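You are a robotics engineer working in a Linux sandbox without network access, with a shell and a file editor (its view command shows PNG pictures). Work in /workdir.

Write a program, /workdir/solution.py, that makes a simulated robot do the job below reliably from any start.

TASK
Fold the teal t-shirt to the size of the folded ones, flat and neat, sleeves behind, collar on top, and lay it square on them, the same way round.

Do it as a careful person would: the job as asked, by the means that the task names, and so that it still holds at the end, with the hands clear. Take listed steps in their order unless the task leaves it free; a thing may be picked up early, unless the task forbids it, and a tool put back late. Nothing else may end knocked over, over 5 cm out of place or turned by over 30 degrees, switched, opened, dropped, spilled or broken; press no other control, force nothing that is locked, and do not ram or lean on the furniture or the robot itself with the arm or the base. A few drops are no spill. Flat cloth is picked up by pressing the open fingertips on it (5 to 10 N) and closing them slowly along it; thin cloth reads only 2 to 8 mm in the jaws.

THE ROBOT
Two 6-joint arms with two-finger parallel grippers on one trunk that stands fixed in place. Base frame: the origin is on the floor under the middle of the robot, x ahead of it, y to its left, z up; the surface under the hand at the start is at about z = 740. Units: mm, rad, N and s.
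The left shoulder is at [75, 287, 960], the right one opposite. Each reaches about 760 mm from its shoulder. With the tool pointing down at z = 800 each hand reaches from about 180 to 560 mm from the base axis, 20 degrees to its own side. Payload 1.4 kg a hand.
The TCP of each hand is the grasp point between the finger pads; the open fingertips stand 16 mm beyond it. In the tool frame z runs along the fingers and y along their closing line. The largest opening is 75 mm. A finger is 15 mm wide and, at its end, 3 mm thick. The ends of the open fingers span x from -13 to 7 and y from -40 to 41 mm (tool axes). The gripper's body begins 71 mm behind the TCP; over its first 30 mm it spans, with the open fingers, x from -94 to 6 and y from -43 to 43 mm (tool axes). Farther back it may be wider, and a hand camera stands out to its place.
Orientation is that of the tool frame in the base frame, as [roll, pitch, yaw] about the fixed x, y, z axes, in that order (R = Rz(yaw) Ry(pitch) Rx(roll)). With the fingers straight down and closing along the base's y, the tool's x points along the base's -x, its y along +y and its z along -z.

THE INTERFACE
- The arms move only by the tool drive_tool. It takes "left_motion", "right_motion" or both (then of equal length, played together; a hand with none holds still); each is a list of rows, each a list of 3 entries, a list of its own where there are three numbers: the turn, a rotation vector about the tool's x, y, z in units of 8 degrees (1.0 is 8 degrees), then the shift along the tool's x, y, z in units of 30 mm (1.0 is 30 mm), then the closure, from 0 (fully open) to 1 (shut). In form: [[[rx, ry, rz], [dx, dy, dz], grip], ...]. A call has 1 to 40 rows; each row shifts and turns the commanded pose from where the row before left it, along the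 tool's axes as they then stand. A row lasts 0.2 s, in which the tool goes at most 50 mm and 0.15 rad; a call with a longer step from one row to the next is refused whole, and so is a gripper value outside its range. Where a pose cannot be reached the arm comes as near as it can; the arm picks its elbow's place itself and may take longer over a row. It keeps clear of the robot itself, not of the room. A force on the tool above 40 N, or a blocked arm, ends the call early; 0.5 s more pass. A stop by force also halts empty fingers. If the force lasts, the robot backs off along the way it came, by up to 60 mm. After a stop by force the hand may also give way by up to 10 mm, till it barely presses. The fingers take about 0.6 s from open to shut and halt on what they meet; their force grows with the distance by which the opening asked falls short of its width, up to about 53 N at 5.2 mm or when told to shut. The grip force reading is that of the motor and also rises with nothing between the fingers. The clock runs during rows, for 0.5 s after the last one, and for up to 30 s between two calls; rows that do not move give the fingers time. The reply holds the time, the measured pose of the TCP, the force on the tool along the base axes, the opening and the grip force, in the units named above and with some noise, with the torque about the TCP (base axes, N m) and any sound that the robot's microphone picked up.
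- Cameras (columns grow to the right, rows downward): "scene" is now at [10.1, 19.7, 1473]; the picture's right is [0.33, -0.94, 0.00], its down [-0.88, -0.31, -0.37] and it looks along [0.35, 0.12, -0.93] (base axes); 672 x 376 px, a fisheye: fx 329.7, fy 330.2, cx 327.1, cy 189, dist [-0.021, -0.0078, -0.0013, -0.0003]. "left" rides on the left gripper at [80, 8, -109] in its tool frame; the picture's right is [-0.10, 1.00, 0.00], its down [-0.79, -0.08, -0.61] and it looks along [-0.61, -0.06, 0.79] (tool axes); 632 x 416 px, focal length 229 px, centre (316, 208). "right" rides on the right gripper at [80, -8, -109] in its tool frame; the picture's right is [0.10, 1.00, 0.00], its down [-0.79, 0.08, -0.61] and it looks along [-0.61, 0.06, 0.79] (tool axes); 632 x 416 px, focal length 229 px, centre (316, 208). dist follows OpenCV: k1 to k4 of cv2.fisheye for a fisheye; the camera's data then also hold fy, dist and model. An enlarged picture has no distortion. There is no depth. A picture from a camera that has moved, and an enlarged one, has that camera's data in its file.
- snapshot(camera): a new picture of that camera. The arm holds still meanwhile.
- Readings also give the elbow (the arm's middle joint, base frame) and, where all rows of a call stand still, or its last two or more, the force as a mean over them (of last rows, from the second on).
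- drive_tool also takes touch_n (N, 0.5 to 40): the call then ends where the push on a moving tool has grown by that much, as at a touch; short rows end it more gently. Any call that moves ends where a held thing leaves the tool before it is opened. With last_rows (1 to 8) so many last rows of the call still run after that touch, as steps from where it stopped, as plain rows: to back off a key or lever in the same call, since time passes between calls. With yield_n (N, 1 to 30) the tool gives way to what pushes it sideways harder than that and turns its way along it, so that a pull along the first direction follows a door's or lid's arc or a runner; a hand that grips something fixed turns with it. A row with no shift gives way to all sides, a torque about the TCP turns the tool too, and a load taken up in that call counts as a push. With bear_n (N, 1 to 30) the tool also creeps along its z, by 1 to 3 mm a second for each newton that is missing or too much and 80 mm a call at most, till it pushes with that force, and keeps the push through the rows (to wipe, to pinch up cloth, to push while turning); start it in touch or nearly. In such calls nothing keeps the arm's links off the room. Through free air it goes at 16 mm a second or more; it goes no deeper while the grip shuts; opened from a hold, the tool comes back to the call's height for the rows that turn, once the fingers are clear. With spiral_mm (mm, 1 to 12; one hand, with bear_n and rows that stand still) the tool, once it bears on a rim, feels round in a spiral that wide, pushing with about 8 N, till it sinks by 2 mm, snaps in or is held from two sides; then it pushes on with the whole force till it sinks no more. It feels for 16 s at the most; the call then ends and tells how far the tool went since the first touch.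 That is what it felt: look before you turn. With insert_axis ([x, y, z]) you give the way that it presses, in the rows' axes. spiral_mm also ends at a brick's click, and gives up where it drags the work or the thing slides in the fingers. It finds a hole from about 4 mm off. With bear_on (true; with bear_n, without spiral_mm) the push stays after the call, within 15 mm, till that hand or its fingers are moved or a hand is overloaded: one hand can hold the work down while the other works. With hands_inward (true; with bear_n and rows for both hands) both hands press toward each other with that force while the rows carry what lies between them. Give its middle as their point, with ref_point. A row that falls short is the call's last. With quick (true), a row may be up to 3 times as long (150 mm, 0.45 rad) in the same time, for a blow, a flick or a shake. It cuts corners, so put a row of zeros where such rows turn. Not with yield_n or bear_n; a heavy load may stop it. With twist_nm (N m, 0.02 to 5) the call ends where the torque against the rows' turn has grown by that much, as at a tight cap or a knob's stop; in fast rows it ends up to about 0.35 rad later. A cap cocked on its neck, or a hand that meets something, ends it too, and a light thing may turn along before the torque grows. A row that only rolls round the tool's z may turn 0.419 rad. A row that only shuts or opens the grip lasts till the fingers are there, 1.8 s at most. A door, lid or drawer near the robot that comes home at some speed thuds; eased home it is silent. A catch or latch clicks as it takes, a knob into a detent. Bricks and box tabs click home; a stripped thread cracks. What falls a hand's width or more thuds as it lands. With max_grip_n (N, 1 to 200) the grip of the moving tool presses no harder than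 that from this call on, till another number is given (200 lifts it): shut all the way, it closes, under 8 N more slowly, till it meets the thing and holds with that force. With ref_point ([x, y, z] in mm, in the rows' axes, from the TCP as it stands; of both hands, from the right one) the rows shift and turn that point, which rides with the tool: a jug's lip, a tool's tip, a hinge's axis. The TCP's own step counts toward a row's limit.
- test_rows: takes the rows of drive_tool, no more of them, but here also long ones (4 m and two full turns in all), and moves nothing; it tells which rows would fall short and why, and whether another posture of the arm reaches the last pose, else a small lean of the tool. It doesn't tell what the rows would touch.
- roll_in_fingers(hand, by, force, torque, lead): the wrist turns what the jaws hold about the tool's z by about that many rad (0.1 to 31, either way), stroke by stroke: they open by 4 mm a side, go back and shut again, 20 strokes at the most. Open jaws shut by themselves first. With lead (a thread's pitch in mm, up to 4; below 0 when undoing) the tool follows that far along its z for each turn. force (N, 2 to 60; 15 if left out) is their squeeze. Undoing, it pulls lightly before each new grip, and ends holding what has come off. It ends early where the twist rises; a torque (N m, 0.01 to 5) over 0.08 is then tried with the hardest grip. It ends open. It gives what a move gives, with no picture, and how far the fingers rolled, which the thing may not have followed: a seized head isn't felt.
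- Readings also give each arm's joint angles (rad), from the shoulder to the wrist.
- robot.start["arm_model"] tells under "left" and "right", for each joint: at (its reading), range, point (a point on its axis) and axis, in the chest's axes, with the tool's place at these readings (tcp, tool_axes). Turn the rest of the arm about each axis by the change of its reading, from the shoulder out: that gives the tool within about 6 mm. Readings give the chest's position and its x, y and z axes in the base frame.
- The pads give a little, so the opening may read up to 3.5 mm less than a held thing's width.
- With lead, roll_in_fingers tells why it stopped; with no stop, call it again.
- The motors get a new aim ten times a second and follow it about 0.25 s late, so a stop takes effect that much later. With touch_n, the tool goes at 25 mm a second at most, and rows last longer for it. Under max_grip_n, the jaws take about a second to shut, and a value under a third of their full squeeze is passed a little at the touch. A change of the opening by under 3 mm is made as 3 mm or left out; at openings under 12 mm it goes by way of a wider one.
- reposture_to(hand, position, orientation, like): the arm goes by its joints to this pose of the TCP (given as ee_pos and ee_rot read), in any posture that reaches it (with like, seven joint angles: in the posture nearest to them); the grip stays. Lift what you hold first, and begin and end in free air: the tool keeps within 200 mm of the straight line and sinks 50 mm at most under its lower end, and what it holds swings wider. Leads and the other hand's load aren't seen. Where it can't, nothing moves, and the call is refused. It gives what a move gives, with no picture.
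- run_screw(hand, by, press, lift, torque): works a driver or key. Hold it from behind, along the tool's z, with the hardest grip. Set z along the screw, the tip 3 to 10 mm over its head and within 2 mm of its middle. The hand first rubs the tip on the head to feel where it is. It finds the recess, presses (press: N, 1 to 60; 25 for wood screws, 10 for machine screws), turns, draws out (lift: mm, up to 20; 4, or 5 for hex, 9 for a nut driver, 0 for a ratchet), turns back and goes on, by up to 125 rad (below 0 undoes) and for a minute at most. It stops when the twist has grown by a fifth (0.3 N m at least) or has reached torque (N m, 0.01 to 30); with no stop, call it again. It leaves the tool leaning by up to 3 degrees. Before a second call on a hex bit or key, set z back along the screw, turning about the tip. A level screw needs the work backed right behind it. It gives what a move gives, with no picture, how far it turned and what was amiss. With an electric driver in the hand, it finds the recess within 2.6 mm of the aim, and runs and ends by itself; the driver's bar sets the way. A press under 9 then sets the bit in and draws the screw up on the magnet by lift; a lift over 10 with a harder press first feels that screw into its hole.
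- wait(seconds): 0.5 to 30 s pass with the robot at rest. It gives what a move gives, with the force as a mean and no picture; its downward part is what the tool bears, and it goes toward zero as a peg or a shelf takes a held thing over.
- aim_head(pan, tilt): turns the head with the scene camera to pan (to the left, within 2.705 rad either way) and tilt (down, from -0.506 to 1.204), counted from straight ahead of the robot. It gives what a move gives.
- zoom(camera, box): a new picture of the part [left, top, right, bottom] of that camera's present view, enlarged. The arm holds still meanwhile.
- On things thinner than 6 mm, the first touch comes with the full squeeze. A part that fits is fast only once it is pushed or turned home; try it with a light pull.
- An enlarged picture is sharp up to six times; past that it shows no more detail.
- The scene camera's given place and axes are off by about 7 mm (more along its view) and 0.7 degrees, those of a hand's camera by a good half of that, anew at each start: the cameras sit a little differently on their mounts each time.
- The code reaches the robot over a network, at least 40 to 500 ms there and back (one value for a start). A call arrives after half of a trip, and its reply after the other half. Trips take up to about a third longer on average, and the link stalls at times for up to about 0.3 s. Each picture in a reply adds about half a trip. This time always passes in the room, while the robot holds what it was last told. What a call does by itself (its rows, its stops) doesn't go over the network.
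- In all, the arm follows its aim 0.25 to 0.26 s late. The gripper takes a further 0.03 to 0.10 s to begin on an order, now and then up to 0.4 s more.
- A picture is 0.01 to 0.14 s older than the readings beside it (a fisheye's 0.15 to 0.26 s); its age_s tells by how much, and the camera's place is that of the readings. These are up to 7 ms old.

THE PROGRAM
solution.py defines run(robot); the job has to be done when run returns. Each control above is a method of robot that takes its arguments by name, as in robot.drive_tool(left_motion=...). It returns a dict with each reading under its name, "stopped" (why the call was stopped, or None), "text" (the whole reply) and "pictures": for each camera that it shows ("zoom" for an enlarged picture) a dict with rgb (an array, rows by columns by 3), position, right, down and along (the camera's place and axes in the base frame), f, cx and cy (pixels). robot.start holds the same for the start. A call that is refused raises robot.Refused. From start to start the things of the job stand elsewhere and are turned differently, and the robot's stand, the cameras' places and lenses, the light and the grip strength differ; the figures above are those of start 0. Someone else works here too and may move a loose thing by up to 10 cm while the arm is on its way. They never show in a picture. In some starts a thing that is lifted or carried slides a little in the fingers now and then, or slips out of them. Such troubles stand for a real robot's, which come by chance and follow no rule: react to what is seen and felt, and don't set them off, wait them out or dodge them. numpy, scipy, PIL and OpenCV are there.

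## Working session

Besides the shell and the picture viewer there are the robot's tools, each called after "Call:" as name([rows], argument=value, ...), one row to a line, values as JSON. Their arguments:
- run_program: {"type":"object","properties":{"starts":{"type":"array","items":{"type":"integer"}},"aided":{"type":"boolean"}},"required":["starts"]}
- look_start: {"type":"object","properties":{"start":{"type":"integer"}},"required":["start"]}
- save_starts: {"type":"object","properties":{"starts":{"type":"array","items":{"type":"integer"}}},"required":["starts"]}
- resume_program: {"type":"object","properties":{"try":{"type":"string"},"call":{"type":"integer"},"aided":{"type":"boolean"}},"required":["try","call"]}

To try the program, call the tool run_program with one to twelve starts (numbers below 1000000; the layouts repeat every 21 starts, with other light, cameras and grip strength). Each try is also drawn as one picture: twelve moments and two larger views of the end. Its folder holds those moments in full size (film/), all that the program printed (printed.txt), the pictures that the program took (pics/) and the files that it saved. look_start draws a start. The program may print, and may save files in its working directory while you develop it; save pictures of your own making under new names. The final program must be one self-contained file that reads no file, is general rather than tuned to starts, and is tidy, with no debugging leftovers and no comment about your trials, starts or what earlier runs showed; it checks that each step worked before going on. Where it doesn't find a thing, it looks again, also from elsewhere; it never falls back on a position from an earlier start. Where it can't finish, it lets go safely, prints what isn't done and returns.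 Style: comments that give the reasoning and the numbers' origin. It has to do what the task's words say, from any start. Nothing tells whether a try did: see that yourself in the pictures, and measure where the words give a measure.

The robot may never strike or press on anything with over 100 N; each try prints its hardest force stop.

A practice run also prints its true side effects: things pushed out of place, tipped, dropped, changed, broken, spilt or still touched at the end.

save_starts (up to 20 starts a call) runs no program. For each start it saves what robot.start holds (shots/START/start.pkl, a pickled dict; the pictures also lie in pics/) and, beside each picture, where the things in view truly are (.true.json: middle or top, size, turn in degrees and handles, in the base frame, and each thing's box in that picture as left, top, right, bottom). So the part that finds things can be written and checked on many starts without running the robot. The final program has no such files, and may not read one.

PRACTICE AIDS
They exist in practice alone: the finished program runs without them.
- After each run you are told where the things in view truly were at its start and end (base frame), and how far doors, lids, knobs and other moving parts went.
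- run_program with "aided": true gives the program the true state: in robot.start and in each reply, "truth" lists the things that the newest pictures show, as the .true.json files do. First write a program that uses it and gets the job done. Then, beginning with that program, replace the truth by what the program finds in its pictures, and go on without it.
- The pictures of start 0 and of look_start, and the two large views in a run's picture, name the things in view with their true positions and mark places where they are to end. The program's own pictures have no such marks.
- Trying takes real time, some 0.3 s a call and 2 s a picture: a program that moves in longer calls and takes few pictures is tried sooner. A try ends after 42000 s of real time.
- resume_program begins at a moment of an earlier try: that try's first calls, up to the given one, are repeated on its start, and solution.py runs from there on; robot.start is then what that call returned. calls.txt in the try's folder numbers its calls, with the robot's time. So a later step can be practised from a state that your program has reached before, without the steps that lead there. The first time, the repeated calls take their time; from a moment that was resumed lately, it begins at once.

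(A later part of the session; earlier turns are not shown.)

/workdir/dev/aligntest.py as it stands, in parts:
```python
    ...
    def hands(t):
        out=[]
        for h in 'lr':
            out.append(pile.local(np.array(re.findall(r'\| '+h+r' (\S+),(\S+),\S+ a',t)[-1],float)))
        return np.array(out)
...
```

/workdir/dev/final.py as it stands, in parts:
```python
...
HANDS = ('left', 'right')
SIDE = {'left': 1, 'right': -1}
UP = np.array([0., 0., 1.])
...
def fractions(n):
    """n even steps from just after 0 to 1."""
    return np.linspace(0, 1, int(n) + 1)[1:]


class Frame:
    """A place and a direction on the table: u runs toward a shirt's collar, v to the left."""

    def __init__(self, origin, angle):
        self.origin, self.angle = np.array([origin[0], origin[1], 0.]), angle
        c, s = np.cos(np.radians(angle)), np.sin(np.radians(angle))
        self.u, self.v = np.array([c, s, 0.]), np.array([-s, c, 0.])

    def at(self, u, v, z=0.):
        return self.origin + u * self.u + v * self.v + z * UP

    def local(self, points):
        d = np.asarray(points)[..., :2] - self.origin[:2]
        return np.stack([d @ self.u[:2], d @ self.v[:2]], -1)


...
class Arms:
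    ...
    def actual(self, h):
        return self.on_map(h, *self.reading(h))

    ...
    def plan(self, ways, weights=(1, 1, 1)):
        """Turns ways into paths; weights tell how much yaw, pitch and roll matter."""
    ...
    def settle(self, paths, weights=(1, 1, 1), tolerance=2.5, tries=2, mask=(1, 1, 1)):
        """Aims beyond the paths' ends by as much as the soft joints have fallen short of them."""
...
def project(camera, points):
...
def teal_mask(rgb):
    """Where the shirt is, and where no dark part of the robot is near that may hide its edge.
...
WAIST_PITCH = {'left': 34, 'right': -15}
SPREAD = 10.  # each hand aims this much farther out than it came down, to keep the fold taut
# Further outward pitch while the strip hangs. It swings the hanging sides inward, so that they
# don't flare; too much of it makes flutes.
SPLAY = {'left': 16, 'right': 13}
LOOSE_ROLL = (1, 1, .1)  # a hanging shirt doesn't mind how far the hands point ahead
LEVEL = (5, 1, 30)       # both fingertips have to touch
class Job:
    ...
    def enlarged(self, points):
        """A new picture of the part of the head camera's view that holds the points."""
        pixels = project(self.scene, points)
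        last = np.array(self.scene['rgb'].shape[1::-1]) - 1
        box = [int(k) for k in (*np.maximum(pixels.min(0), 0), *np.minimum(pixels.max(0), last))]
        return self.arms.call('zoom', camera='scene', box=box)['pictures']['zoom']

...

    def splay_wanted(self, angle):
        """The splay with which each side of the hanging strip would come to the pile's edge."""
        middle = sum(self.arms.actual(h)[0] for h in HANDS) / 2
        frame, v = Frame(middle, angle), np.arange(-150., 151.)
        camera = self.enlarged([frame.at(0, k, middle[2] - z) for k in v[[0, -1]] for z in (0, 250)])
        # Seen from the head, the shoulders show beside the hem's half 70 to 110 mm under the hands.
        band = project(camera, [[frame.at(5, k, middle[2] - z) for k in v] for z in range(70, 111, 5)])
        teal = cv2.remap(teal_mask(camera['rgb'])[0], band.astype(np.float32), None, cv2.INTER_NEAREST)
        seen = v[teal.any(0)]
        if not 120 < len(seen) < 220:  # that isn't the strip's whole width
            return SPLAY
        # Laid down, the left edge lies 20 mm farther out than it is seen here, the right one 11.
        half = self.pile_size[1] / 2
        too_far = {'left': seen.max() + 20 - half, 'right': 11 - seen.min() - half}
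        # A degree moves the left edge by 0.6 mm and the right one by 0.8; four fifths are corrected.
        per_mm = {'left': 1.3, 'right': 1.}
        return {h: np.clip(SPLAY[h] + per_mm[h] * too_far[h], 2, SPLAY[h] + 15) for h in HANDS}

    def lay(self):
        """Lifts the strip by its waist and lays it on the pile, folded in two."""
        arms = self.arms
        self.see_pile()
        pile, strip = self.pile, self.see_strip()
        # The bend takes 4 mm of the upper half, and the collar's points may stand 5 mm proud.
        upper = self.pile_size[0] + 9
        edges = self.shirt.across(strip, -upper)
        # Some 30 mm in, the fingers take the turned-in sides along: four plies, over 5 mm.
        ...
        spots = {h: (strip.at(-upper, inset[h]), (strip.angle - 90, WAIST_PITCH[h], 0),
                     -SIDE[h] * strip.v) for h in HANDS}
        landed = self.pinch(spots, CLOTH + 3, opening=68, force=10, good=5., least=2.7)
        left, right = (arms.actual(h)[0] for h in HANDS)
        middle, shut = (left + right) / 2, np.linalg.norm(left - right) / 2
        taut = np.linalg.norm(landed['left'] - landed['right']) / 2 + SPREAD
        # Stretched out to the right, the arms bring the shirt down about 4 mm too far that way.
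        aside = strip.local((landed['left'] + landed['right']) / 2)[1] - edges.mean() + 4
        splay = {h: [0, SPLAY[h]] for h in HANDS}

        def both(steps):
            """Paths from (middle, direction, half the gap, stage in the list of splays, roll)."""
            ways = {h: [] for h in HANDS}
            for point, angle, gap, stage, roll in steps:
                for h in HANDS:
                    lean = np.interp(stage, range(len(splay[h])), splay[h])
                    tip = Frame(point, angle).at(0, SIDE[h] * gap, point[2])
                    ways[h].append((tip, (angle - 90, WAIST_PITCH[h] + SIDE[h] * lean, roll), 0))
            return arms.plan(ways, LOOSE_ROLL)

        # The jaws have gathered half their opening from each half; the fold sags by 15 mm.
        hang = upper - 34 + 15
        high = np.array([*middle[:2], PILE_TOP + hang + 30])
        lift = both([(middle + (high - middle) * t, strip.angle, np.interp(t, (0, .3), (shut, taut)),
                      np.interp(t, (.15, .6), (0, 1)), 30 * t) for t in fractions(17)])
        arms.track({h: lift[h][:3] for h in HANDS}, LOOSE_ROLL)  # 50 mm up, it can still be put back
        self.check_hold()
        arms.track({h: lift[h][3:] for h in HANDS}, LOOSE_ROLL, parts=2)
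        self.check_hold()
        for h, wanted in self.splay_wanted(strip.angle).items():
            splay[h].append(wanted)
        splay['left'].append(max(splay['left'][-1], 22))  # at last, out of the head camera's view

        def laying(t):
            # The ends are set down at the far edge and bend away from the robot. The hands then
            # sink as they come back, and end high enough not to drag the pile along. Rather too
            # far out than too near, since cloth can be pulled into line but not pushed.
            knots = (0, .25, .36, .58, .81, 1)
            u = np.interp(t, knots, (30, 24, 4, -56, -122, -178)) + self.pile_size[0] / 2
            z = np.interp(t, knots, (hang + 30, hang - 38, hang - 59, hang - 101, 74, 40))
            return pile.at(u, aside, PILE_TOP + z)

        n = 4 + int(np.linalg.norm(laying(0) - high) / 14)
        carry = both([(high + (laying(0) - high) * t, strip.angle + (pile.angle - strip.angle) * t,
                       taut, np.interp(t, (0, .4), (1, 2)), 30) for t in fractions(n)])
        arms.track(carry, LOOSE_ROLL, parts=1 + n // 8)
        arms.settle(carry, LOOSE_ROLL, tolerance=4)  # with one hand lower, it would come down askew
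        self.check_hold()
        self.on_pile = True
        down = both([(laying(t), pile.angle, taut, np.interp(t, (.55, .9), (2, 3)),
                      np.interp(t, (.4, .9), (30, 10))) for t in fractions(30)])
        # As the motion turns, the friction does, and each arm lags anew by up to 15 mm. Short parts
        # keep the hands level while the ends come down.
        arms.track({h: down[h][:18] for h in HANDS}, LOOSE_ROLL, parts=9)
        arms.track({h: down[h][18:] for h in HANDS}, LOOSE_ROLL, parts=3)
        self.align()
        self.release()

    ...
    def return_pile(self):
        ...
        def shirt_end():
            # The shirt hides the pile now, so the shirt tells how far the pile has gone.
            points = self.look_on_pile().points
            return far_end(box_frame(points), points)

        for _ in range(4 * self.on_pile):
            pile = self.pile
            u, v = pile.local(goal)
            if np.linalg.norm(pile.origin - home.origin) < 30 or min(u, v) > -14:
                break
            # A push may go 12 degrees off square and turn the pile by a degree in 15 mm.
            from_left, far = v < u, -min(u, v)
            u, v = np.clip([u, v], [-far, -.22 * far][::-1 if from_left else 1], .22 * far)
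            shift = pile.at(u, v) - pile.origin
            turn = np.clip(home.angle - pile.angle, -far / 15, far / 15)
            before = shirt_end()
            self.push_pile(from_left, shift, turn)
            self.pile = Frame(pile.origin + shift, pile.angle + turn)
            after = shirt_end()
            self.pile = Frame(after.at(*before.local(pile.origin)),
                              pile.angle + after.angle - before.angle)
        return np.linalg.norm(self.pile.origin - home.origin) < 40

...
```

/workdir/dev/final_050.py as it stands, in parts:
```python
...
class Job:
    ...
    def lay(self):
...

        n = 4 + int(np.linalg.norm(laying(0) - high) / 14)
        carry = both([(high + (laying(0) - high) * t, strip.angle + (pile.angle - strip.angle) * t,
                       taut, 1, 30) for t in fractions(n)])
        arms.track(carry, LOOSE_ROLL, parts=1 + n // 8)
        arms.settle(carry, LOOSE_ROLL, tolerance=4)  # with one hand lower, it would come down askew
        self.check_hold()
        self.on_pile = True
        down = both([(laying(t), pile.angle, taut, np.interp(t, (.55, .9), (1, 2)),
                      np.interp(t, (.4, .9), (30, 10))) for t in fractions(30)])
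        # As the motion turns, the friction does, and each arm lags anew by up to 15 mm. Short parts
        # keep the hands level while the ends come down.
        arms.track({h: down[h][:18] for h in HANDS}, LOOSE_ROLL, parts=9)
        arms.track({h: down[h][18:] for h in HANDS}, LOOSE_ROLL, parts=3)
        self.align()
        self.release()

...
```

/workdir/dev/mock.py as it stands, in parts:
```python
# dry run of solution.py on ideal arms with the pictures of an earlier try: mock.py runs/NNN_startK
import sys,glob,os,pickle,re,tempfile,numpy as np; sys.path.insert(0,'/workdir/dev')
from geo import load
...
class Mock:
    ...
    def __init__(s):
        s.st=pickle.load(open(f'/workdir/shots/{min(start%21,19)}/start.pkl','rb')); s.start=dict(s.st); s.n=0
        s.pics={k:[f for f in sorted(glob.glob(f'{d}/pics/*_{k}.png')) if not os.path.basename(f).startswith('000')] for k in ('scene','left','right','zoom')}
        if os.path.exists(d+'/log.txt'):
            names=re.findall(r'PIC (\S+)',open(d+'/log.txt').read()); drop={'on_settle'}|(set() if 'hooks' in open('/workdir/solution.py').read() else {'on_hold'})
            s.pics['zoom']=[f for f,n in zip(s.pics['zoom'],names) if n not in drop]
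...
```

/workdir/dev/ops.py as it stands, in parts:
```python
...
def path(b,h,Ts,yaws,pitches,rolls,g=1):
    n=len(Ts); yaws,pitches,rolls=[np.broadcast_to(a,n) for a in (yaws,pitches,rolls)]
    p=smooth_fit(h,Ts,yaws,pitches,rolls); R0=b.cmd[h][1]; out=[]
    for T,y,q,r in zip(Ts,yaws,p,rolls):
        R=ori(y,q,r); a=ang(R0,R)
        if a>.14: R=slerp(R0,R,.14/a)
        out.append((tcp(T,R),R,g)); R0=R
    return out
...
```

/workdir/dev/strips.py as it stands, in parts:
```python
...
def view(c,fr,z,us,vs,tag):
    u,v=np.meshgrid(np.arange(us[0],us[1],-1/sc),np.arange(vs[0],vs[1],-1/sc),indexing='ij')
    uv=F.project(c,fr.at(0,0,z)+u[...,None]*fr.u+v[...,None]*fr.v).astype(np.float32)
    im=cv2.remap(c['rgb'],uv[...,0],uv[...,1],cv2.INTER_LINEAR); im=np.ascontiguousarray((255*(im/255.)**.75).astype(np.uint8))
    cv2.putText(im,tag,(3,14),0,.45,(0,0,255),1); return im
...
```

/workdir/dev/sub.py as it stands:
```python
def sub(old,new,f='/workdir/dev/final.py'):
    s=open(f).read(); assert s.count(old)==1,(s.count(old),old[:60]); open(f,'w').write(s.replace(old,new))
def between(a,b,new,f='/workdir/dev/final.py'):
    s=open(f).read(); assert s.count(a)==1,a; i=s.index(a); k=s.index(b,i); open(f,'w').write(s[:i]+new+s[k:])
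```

View /workdir/pics/sheet.png

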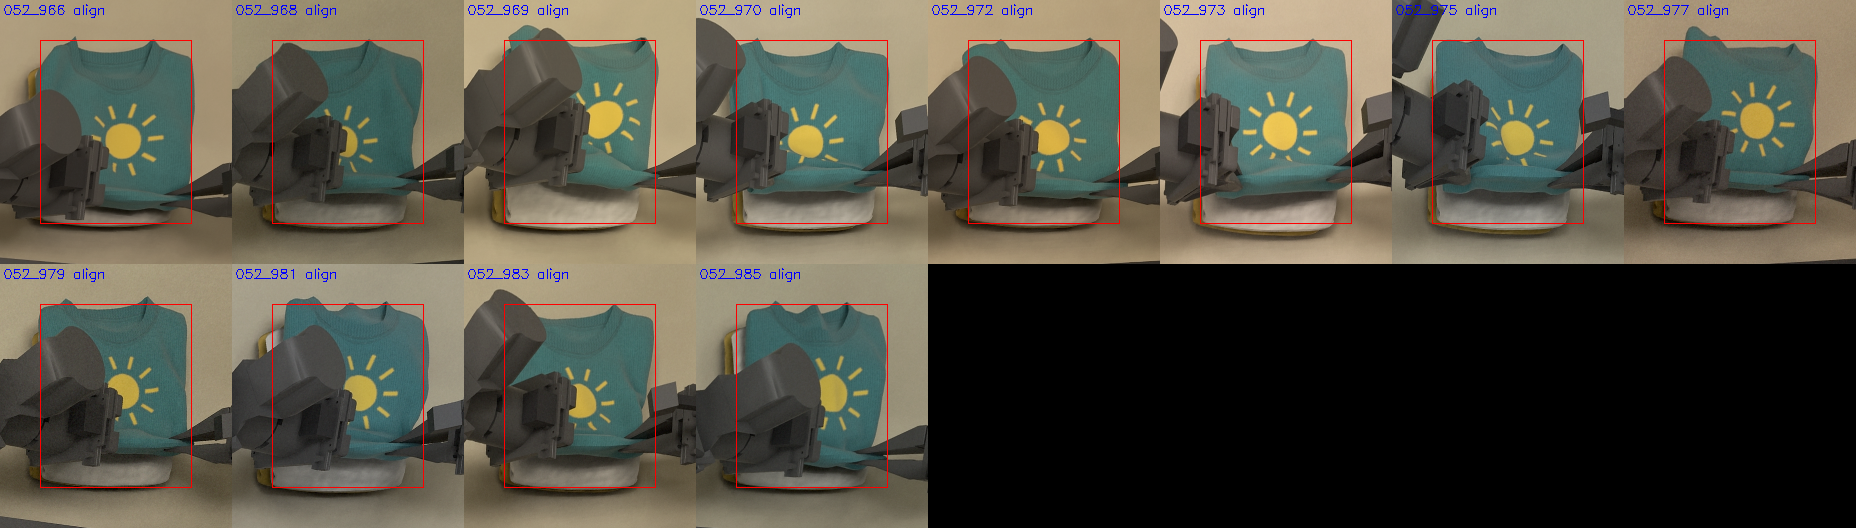

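```bash
cd /workdir && cat > /tmp/e.py <<'EOF'
import sys; sys.path.insert(0,'/workdir/dev')
from sub import *
sub('''class Frame:
''','''def blend(t, span, first, last):
    """Goes from first to last as t runs through the span."""
    return first + (last - first) * np.interp(t, span, (0, 1))


class Frame:
''')
between('''# Further outward pitch while''','''LOOSE_ROLL = ''','''# The trim of the hanging strip: the left and the right hand's splay, and how much higher and how much
# nearer to the robot the left hand is than the right. Splay is further outward pitch. It swings a
# hanging side inward, so that it doesn't flare; too much of it makes flutes.
TRIM = np.array([16., 13., 0., 0.])
''')
between('''    def splay_wanted(self''','''    def lay(self):''','''    def see_trim(self, angle):
        """The trim with which the strip would hang plumb and come to lie as wide as the pile."""
        middle = sum(self.arms.actual(h)[0] for h in HANDS) / 2
        frame, v = Frame(middle, angle), np.arange(-150., 151.)
        camera = self.enlarged([frame.at(0, k, middle[2] - z) for k in v[[0, -1]] for z in (0, 250)])
        # Seen from the head, the shoulders show beside the hem's half 70 to 110 mm under the hands.
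        band = project(camera, [[frame.at(5, k, middle[2] - z) for k in v] for z in range(70, 111, 5)])
        teal = cv2.remap(teal_mask(camera['rgb'])[0], band.astype(np.float32), None, cv2.INTER_NEAREST)
        seen = v[teal.any(0)]
        if not 120 < len(seen) < 220:  # that isn't the strip's whole width
            return TRIM
        # Laid down, the left edge lies 20 mm farther out than it is seen here, the right one 11.
        left, right = np.array([seen.max() + 20, 11 - seen.min()]) - self.pile_size[1] / 2
        # A strip that leans to the right hangs lower on the left, and that shoulder would stick
        # out. Each mm that the left hand is higher swings both edges 0.3 mm to the left.
        higher = np.clip(5 + .45 * (right - left), -8, 20)
        # A degree moves the left edge by 0.6 mm and the right one by 0.8; four fifths are corrected.
        more = np.array([1.3 * (left + .3 * higher), right - .3 * higher])
        return TRIM + [*np.clip(more, 2 - TRIM[:2], 15), higher, 0]

''')
between('''        splay = {h: [0, SPLAY[h]] for h in HANDS}''','''        # The jaws have gathered half''','''
        def both(steps):
            """Paths from (middle, direction, half the gap, roll, trim)."""
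            ways = {h: [] for h in HANDS}
            for point, angle, gap, roll, (*splays, higher, nearer) in steps:
                for h, splay in zip(HANDS, splays):
                    offset = SIDE[h] * np.array([-nearer / 2, gap, higher / 2])
                    tip = Frame(point, angle).at(*offset) + point[2] * UP
                    ways[h].append((tip, (angle - 90, WAIST_PITCH[h] + SIDE[h] * splay, roll), 0))
            return arms.plan(ways, LOOSE_ROLL)

''')
sub('''        lift = both([(middle + (high - middle) * t, strip.angle, np.interp(t, (0, .3), (shut, taut)),
                      np.interp(t, (.15, .6), (0, 1)), 30 * t) for t in fractions(17)])''',
'''        lift = both([(middle + (high - middle) * t, strip.angle, blend(t, (0, .3), shut, taut), 30 * t,
                      blend(t, (.15, .6), 0, TRIM)) for t in fractions(17)])''')
between('''        for h, wanted in self.splay_wanted''','''
        def laying(t):''','''        trim = self.see_trim(strip.angle)
''')
sub("taut, np.interp(t, (0, .4), (1, 2)), 30) for t in fractions(n)])","taut, 30, blend(t, (0, .4), TRIM, trim)) for t in fractions(n)])")
sub('''        down = both([(laying(t), pile.angle, taut, np.interp(t, (.55, .9), (1, 2)),
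                      np.interp(t, (.4, .9), (30, 10))) for t in fractions(30)])''',
'''        # As the shirt tips over, higher turns into nearer. The left hand leans out of the head's view.
        laid = np.array([max(trim[0], 22), trim[1], 0, .6 * trim[2]])
        down = both([(laying(t), pile.angle, taut, blend(t, (.4, .9), 30, 10),
                      blend(t, (.55, .9), trim, laid)) for t in fractions(30)])''')
sub("arms.settle(carry, LOOSE_ROLL, tolerance=4)  # with one hand lower, it would come down askew","arms.settle(carry, LOOSE_ROLL, tolerance=4)  # with a hand too low, it would come down askew")
EOF
python3 /tmp/e.py && sed -i "s/^wrap(Job, 'splay_wanted'.*/wrap(Job, 'see_trim', lambda r, j, a: log('  SPLAY', *np.round(r)))/" dev/hooks.py && cat dev/final.py dev/hooks.py > solution.py && python3 - <<'EOF'
s=open('/workdir/dev/mock.py').read()
s=s.replace("drop={'on_settle'}","names=[n.replace('splay_wanted','see_trim') for n in names]; drop={'on_settle'}")
open('/workdir/dev/mock.py','w').write(s)
EOF
python3 dev/mock.py runs/052_start977 2>&1 | tail -3; grep -A22 "SPLAY" /tmp/mock/900_start977/log.txt | cut -c1-150; grep -n "def return_pile" -A45 dev/final.py | head -5
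```

```text
Folded to [229. 187.] mm on a pile of [225. 185.] mm; near, right, far and left edge stand out by [-16.   4.  20.  -3.] mm.
Done.
calls 88 clock 142.0000000000001 /tmp/mock/900_start977/log.txt
  SPLAY 2.0 28.0
[65 t=115] lay | l 405,-17,1027 a-88,41,30 e0,2,8 F-1,-1,1 w6.0 | r 409,-148,1027 a-88,-37,30 e0,-0,7 F-0,0,0 w6.0
[66 t=117] lay | l 428,-100,1027 a-90,36,30 e0,2,8 F-1,-1,1 w6.0 | r 428,-231,1027 a-90,-43,30 e0,-0,7 F-0,0,0 w6.0
[67 t=119] lay | l 451,-183,1027 a-92,37,36 e0,2,8 F-1,-1,1 w6.0 | r 447,-314,1027 a-92,-43,30 e0,-0,7 F-0,0,0 w6.0
[68 t=120] lay | l 474,-266,1027 a-96,39,61 e0,2,8 F-1,-1,1 w6.0 | r 465,-397,1027 a-94,-43,34 e0,-0,7 F-0,0,0 w6.0
PIC on_hold
[70 t=121] lay | l 472,-265,1009 a-95,39,58 e0,2,8 F-1,-1,1 w6.0 | r 464,-397,1009 a-94,-43,31 e0,-0,7 F-0,0,0 w6.0
[71 t=122] lay | l 471,-265,991 a-95,39,55 e0,2,8 F-1,-1,1 w6.0 | r 462,-396,991 a-94,-43,30 e0,-0,7 F-0,0,0 w6.0
[72 t=123] lay | l 469,-265,972 a-95,38,52 e0,2,8 F-1,-1,1 w6.0 | r 461,-396,972 a-94,-43,30 e0,-0,7 F-0,0,0 w6.0
[73 t=124] lay | l 465,-265,956 a-95,38,49 e0,2,8 F-1,-1,1 w6.0 | r 456,-396,956 a-94,-43,30 e0,-0,7 F-0,0,0 w6.0
[74 t=125] lay | l 453,-264,943 a-94,38,45 e0,2,8 F-1,-1,1 w6.0 | r 444,-395,943 a-94,-43,30 e0,-0,7 F-0,0,0 w6.0
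[75 t=126] lay | l 437,-263,930 a-94,37,40 e0,2,8 F-1,-1,1 w6.0 | r 429,-394,930 a-94,-43,30 e0,-0,7 F-0,0,0 w6.0
[76 t=127] lay | l 419,-262,917 a-94,37,35 e0,2,8 F-1,-1,1 w6.0 | r 411,-393,917 a-94,-43,27 e0,-0,7 F-0,0,0 w6.0
[77 t=128] lay | l 401,-261,905 a-94,37,29 e0,2,8 F-1,-1,1 w6.0 | r 392,-392,905 a-94,-43,25 e0,-0,7 F-0,0,0 w6.0
[78 t=129] lay | l 383,-260,892 a-94,39,22 e0,2,8 F-1,-1,1 w6.0 | r 374,-391,892 a-94,-43,22 e0,-0,7 F-0,0,0 w6.0
[79 t=130] lay | l 344,-257,869 a-94,46,17 e0,2,8 F-1,-1,1 w6.0 | r 336,-388,869 a-94,-43,17 e0,-0,7 F-0,0,0 w6.0
[80 t=131] lay | l 306,-255,846 a-94,54,11 e0,2,8 F-1,-1,1 w6.0 | r 297,-386,846 a-94,-43,11 e0,-0,7 F-0,0,0 w6.0
[81 t=132] lay | l 266,-252,822 a-94,56,10 e0,2,8 F-1,-1,1 w6.0 | r 258,-383,822 a-94,-43,10 e0,-0,7 F-0,0,0 w6.0
PIC align
  HELD [ 4.5 -1.1]
[83 t=133] align | l 259,-251,822 a-94,56,10 e0,2,8 F-1,-1,1 w6.0 | r 250,-382,822 a-94,-43,10 e0,-0,7 F-0,0,0 w6.0
PIC align
  HELD [ 5. -3.]
1099:    def return_pile(self):
1100-        """Puts the pile back; tells whether it is within 40 mm of its place (50 are allowed)."""
1101-        if self.home is None:
1102-            return True
1103-        home = Frame(self.home.at(-self.pile_size[0] / 2, 0), self.home.angle)Traceback (most recent call last):
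  File "/tmp/e.py", line 57, in <module>
    sub('''        down = both([(laying(t), pile.angle, taut, np.interp(t, (.55, .9), (1, 2)),
    ~~~^^^^^^^^^^^^^^^^^^^^^^^^^^^^^^^^^^^^^^^^^^^^^^^^^^^^^^^^^^^^^^^^^^^^^^^^^^^^^^^^^^^^^^^
                          np.interp(t, (.4, .9), (30, 10))) for t in fractions(30)])''',
                          ^^^^^^^^^^^^^^^^^^^^^^^^^^^^^^^^^^^^^^^^^^^^^^^^^^^^^^^^^^^^^^
    ...<2 lines>...
            down = both([(laying(t), pile.angle, taut, blend(t, (.4, .9), 30, 10),
            ^^^^^^^^^^^^^^^^^^^^^^^^^^^^^^^^^^^^^^^^^^^^^^^^^^^^^^^^^^^^^^^^^^^^^^
                          blend(t, (.55, .9), trim, laid)) for t in fractions(30)])''')
                          ^^^^^^^^^^^^^^^^^^^^^^^^^^^^^^^^^^^^^^^^^^^^^^^^^^^^^^^^^^^^^
  File "/workdir/dev/sub.py", line 2, in sub
    s=open(f).read(); assert s.count(old)==1,(s.count(old),old[:60]); open(f,'w').write(s.replace(old,new))
                             ^^^^^^^^^^^^^^^
AssertionError: (0, '        down = both([(laying(t), pile.angle, taut, np.interp')
```

```bash
cd /workdir && cat > /tmp/e.py <<'EOF'
import sys; sys.path.insert(0,'/workdir/dev')
from sub import *
sub('''        down = both([(laying(t), pile.angle, taut, np.interp(t, (.55, .9), (2, 3)),
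                      np.interp(t, (.4, .9), (30, 10))) for t in fractions(30)])''',
'''        # As the shirt tips over, higher turns into nearer. The left hand leans out of the head's view.
        laid = np.array([max(trim[0], 22), trim[1], 0, .6 * trim[2]])
        down = both([(laying(t), pile.angle, taut, blend(t, (.4, .9), 30, 10),
                      blend(t, (.55, .9), trim, laid)) for t in fractions(30)])''')
sub("arms.settle(carry, LOOSE_ROLL, tolerance=4)  # with one hand lower, it would come down askew","arms.settle(carry, LOOSE_ROLL, tolerance=4)  # with a hand too low, it would come down askew")
sub("or min(u, v) > -14:","or min(u, v) > -9:")
sub("within 40 mm of its place","within 45 mm of its place")
sub("home.origin) < 40","home.origin) < 45")
EOF
python3 /tmp/e.py && sed -i "s/^wrap(Job, 'splay_wanted'.*/wrap(Job, 'see_trim', lambda r, j, a: log('  SPLAY', *np.round(r)))/" dev/hooks.py && cat dev/final.py dev/hooks.py > solution.py && python3 dev/mock.py runs/052_start977 2>&1 | tail -3; grep -A22 "SPLAY" /tmp/mock/900_start977/log.txt | cut -c1-150; grep -n "def lay" -A75 dev/final.py | head -85
```

```text
Folded to [229. 187.] mm on a pile of [225. 185.] mm; near, right, far and left edge stand out by [-16.   4.  20.  -3.] mm.
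Not done: the pile isn't back in its place.
calls 120 clock 216.4000000000002 /tmp/mock/900_start977/log.txt
  SPLAY 9.0 28.0 20.0 0.0
[65 t=115] lay | l 405,-17,1033 a-88,45,30 e0,2,8 F-1,-1,1 w6.0 | r 409,-148,1021 a-88,-37,30 e0,-0,7 F-0,0,0 w6.0
[66 t=117] lay | l 428,-100,1037 a-90,43,30 e0,2,8 F-1,-1,1 w6.0 | r 428,-231,1017 a-90,-43,30 e0,-0,7 F-0,0,0 w6.0
[67 t=119] lay | l 451,-183,1037 a-92,43,32 e0,2,8 F-1,-1,1 w6.0 | r 447,-314,1017 a-92,-43,30 e0,-0,7 F-0,0,0 w6.0
[68 t=120] lay | l 474,-266,1037 a-95,45,57 e0,2,8 F-1,-1,1 w6.0 | r 465,-397,1017 a-94,-43,32 e0,-0,7 F-0,0,0 w6.0
PIC on_hold
[70 t=121] lay | l 472,-265,1019 a-95,45,54 e0,2,8 F-1,-1,1 w6.0 | r 464,-397,999 a-94,-43,30 e0,-0,7 F-0,0,0 w6.0
[71 t=122] lay | l 471,-265,1001 a-94,45,51 e0,2,8 F-1,-1,1 w6.0 | r 462,-396,981 a-94,-43,30 e0,-0,7 F-0,0,0 w6.0
[72 t=123] lay | l 469,-265,982 a-94,44,48 e0,2,8 F-1,-1,1 w6.0 | r 461,-396,962 a-94,-43,30 e0,-0,7 F-0,0,0 w6.0
[73 t=124] lay | l 465,-265,966 a-94,44,44 e0,2,8 F-1,-1,1 w6.0 | r 456,-396,946 a-94,-43,30 e0,-0,7 F-0,0,0 w6.0
[74 t=125] lay | l 453,-264,953 a-94,44,40 e0,2,8 F-1,-1,1 w6.0 | r 444,-395,933 a-94,-43,30 e0,-0,7 F-0,0,0 w6.0
[75 t=126] lay | l 437,-263,940 a-94,43,35 e0,2,8 F-1,-1,1 w6.0 | r 429,-394,920 a-94,-43,30 e0,-0,7 F-0,0,0 w6.0
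[76 t=127] lay | l 419,-262,927 a-94,43,29 e0,2,8 F-1,-1,1 w6.0 | r 411,-393,907 a-94,-43,27 e0,-0,7 F-0,0,0 w6.0
[77 t=128] lay | l 401,-261,915 a-94,43,25 e0,2,8 F-1,-1,1 w6.0 | r 392,-392,895 a-94,-43,25 e0,-0,7 F-0,0,0 w6.0
[78 t=129] lay | l 382,-260,901 a-94,44,22 e0,2,8 F-1,-1,1 w6.0 | r 375,-391,884 a-94,-43,22 e0,-0,7 F-0,0,0 w6.0
[79 t=130] lay | l 341,-257,874 a-94,50,17 e0,2,8 F-1,-1,1 w6.0 | r 339,-388,865 a-94,-43,17 e0,-0,7 F-0,0,0 w6.0
[80 t=131] lay | l 300,-254,847 a-94,55,11 e0,2,8 F-1,-1,1 w6.0 | r 303,-386,845 a-94,-43,11 e0,-0,7 F-0,0,0 w6.0
[81 t=132] lay | l 260,-252,822 a-94,56,10 e0,2,8 F-1,-1,1 w6.0 | r 264,-383,822 a-94,-43,10 e0,-0,7 F-0,0,0 w6.0
PIC align
  HELD [ 4.5 -1.1]
[83 t=133] align | l 253,-251,822 a-94,56,10 e0,2,8 F-1,-1,1 w6.0 | r 256,-383,822 a-94,-43,10 e0,-0,7 F-0,0,0 w6.0
PIC align
  HELD [ 5. -3.]
954:    def lay(self):
955-        """Lifts the strip by its waist and lays it on the pile, folded in two."""
956-        arms = self.arms
957-        self.see_pile()
958-        pile, strip = self.pile, self.see_strip()
959-        # The bend takes 4 mm of the upper half, and the collar's points may stand 5 mm proud.
960-        upper = self.pile_size[0] + 9
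961-        edges = self.shirt.across(strip, -upper)
962-        # Some 30 mm in, the fingers take the turned-in sides along: four plies, over 5 mm.
963-        # Wide jaws gather enough cloth for the fold to hang from.
964-        inset = {'left': edges[1] - 27, 'right': edges[0] + 29}
965-        spots = {h: (strip.at(-upper, inset[h]), (strip.angle - 90, WAIST_PITCH[h], 0),
966-                     -SIDE[h] * strip.v) for h in HANDS}
967-        landed = self.pinch(spots, CLOTH + 3, opening=68, force=10, good=5., least=2.7)
968-        left, right = (arms.actual(h)[0] for h in HANDS)
969-        middle, shut = (left + right) / 2, np.linalg.norm(left - right) / 2
970-        taut = np.linalg.norm(landed['left'] - landed['right']) / 2 + SPREAD
971-        # Stretched out to the right, the arms bring the shirt down about 4 mm too far that way.
972-        aside = strip.local((landed['left'] + landed['right']) / 2)[1] - edges.mean() + 4
973-
974-        def both(steps):
975-            """Paths from (middle, direction, half the gap, roll, trim)."""
976-            ways = {h: [] for h in HANDS}
977-            for point, angle, gap, roll, (*splays, higher, nearer) in steps:
978-                for h, splay in zip(HANDS, splays):
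979-                    offset = SIDE[h] * np.array([-nearer / 2, gap, higher / 2])
980-                    tip = Frame(point, angle).at(*offset) + point[2] * UP
981-                    ways[h].append((tip, (angle - 90, WAIST_PITCH[h] + SIDE[h] * splay, roll), 0))
982-            return arms.plan(ways, LOOSE_ROLL)
983-
984-        # The jaws have gathered half their opening from each half; the fold sags by 15 mm.
985-        hang = upper - 34 + 15
986-        high = np.array([*middle[:2], PILE_TOP + hang + 30])
987-        lift = both([(middle + (high - middle) * t, strip.angle, blend(t, (0, .3), shut, taut), 30 * t,
988-                      blend(t, (.15, .6), 0, TRIM)) for t in fractions(17)])
989-        arms.track({h: lift[h][:3] for h in HANDS}, LOOSE_ROLL)  # 50 mm up, it can still be put back
990-        self.check_hold()
991-        arms.track({h: lift[h][3:] for h in HANDS}, LOOSE_ROLL, parts=2)
992-        self.check_hold()
993-        trim = self.see_trim(strip.angle)
994-
995:        def laying(t):
996-            # The ends are set down at the far edge and bend away from the robot. The hands then
997-            # sink as they come back, and end high enough not to drag the pile along. Rather too
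998-            # far out than too near, since cloth can be pulled into line but not pushed.
999-            knots = (0, .25, .36, .58, .81, 1)
1000-            u = np.interp(t, knots, (30, 24, 4, -56, -122, -178)) + self.pile_size[0] / 2
1001-            z = np.interp(t, knots, (hang + 30, hang - 38, hang - 59, hang - 101, 74, 40))
1002-            return pile.at(u, aside, PILE_TOP + z)
1003-
1004-        n = 4 + int(np.linalg.norm(laying(0) - high) / 14)
1005-        carry = both([(high + (laying(0) - high) * t, strip.angle + (pile.angle - strip.angle) * t,
1006-                       taut, 30, blend(t, (0, .4), TRIM, trim)) for t in fractions(n)])
1007-        arms.track(carry, LOOSE_ROLL, parts=1 + n // 8)
1008-        arms.settle(carry, LOOSE_ROLL, tolerance=4)  # with a hand too low, it would come down askew
1009-        self.check_hold()
1010-        self.on_pile = True
1011-        # As the shirt tips over, higher turns into nearer. The left hand leans out of the head's view.
1012-        laid = np.array([max(trim[0], 22), trim[1], 0, .6 * trim[2]])
1013-        down = both([(laying(t), pile.angle, taut, blend(t, (.4, .9), 30, 10),
1014-                      blend(t, (.55, .9), trim, laid)) for t in fractions(30)])
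1015-        # As the motion turns, the friction does, and each arm lags anew by up to 15 mm. Short parts
1016-        # keep the hands level while the ends come down.
1017-        arms.track({h: down[h][:18] for h in HANDS}, LOOSE_ROLL, parts=9)
1018-        arms.track({h: down[h][18:] for h in HANDS}, LOOSE_ROLL, parts=3)
1019-        self.align()
1020-        self.release()
1021-
1022-    def align(self):
1023-        """Slowly pulls the folded shirt into line with the pile; twice if it hasn't followed."""
1024-        arms, pile = self.arms, self.pile
1025-        # It is laid about 10 mm too far out on purpose. The pulls come to 50 mm at most, which
1026-        # keeps the hands over the pile.
1027-        for expected, most in ((10, 32), (0, 12)):
1028-            try:
1029-                u, v = packet_middle(self.look_on_pile(), pile, self.pile_size[0] + 5,
1030-                                     self.strip_width + FLARE)
1031-            except Again:  # the arms hide it
1032-                u, v = expected, 0
1033-            u = np.clip(u, expected / 2, most)  # a hidden collar makes it seem nearer
1034-            if u < 5:
1035-                return
1036-            # The fold settles 3 mm outward when let go. The shirt trails like a cart: its far half
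1037-            # follows a move aside by less than half, so going all the way would set it askew.
1038-            pull = -(u + 3) * pile.u - .4 * np.clip(v, -30, 30) * pile.v
```

```bash
cd /workdir; wc -l solution.py dev/final.py dev/hooks.py; cat dev/final.py dev/hooks.py | diff - solution.py | head; cat dev/hooks.py
```

```text
  1243 solution.py
  1189 dev/final.py
    54 dev/hooks.py
  2486 total


# ---- development hooks
import builtins, inspect, os, time
np.set_printoptions(precision=1, suppress=True, linewidth=170)
START = int(os.getcwd().rsplit('start', 1)[1]) if 'start' in os.getcwd() and os.getcwd()[-1].isdigit() else 0
def log(*a):
    with open('log.txt', 'a') as f: builtins.print(*a, file=f)
def print(*a):
    log(*a); builtins.print(*a)
def caller(skip=('call', 'drive', 'must', 'stay', 'look', 'look_on_pile', 'hook', 'track', 'travel', 'caller', 'show')):
    f = inspect.currentframe()
    while f.f_code.co_name in skip or f.f_code.co_name[0] == '<': f = f.f_back
    return f.f_code.co_name
def show(a, tag, hs=HANDS):
    f = lambda v: ','.join(f'{x:.0f}' for x in v)
    o = f"[{a.n} t={a.state['clock']:.0f}] {tag}"
    for h in hs:
        T, R = a.actual(h); P, S = a.planned(h)
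        o += f" | {h[0]} {f(T)} a{f(angles(R))} e{f(T-P)} F{f(a.state[h+'_contact_force'])} w{a.width(h)}"
    log(o)
def wrap(owner, name, after):
    old = owner[name] if isinstance(owner, dict) else getattr(owner, name)
    def hook(*a, **k):
        r = old(*a, **k); after(r, *a, **k); return r
    owner.__setitem__(name, hook) if isinstance(owner, dict) else setattr(owner, name, hook)
def on_call(r, a, name, **k):
    a.n = getattr(a, 'n', 0) + 1
    if name == 'zoom': log('PIC', caller(('call', 'enlarged', 'look', 'look_on_pile', 'hook', 'caller', 'on_call')))
    if name == 'drive_tool':
        std = ('clock', 'left_', 'right_', 'chest', 'head pan', 'left joints allow', 'right joints allow', 'hardest', 'stops so')
        for l in r['text'].split('\n'):
            if not l.startswith(std): log('    !', l[:220])
def on_drive(r, a, paths, *_, **k):
    show(a, caller(('drive', 'must', 'stay', 'hook', 'track', 'caller', 'on_drive')) + ('*' if 'bear_n' in k else ''), list(paths))
def on_touch(r, a, h, z): show(a, 'PINCH', [h])
def on_reg(r, *a): log('   reg', *((r[0], np.degrees(rotvec(r[1]))) if r else ['FAILED']))
def on_pile(r, j): log('  pile', j.pile.origin, round(j.pile.angle, 1), j.pile_size)
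def on_flat(r, o, side, hw): log('  frame', side, r.origin, round(r.angle, 1), round(hw, 1), 'v', *[o.across(r, u).round() for u in (45, 200, 380)])
def on_strip(r, j): log('  strip', r.origin, round(r.angle, 1), 'v', *[j.shirt.across(r, -u).round() for u in (400, 320, 240, 120, 60)], 'sun', r.local(j.shirt.sun))
def on_packet(r, o, pile, *a): log('  HELD', r)
def on_push(r, j, *a): log('  pushed', *a, 'from', j.pile.origin)
def on_return(r, j): log('  returned', r, j.pile.origin, round(j.pile.angle), 'home', j.home and j.home.at(-j.pile_size[0] / 2, 0))
wrap(Arms, 'call', on_call); wrap(Arms, 'drive', on_drive); wrap(Arms, 'touched', on_touch)
wrap(globals(), 'register', on_reg); wrap(globals(), 'flat_frame', on_flat); wrap(globals(), 'packet_middle', on_packet)
wrap(Job, 'see_pile', on_pile); wrap(Job, 'see_strip', on_strip); wrap(Job, 'push_pile', on_push); wrap(Job, 'return_pile', on_return)
def on_hold(r, j):
    a = j.arms
    if caller(('hook', 'caller', 'on_hold')) != 'lay' or a.actual('left')[0][2] < 950: return
    mid = (a.actual('left')[0] + a.actual('right')[0]) / 2
    uv = project(j.scene, [mid + (x, y, z) for x in (-70, 70) for y in (-150, 150) for z in (10, -250)])
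    a.call('zoom', camera='scene', box=[int(k) for k in (*np.maximum(uv.min(0), 0), *np.minimum(uv.max(0), [671, 375]))])
wrap(Job, 'check_hold', on_hold)
wrap(Job, 'see_trim', lambda r, j, a: log('  SPLAY', *np.round(r)))
```

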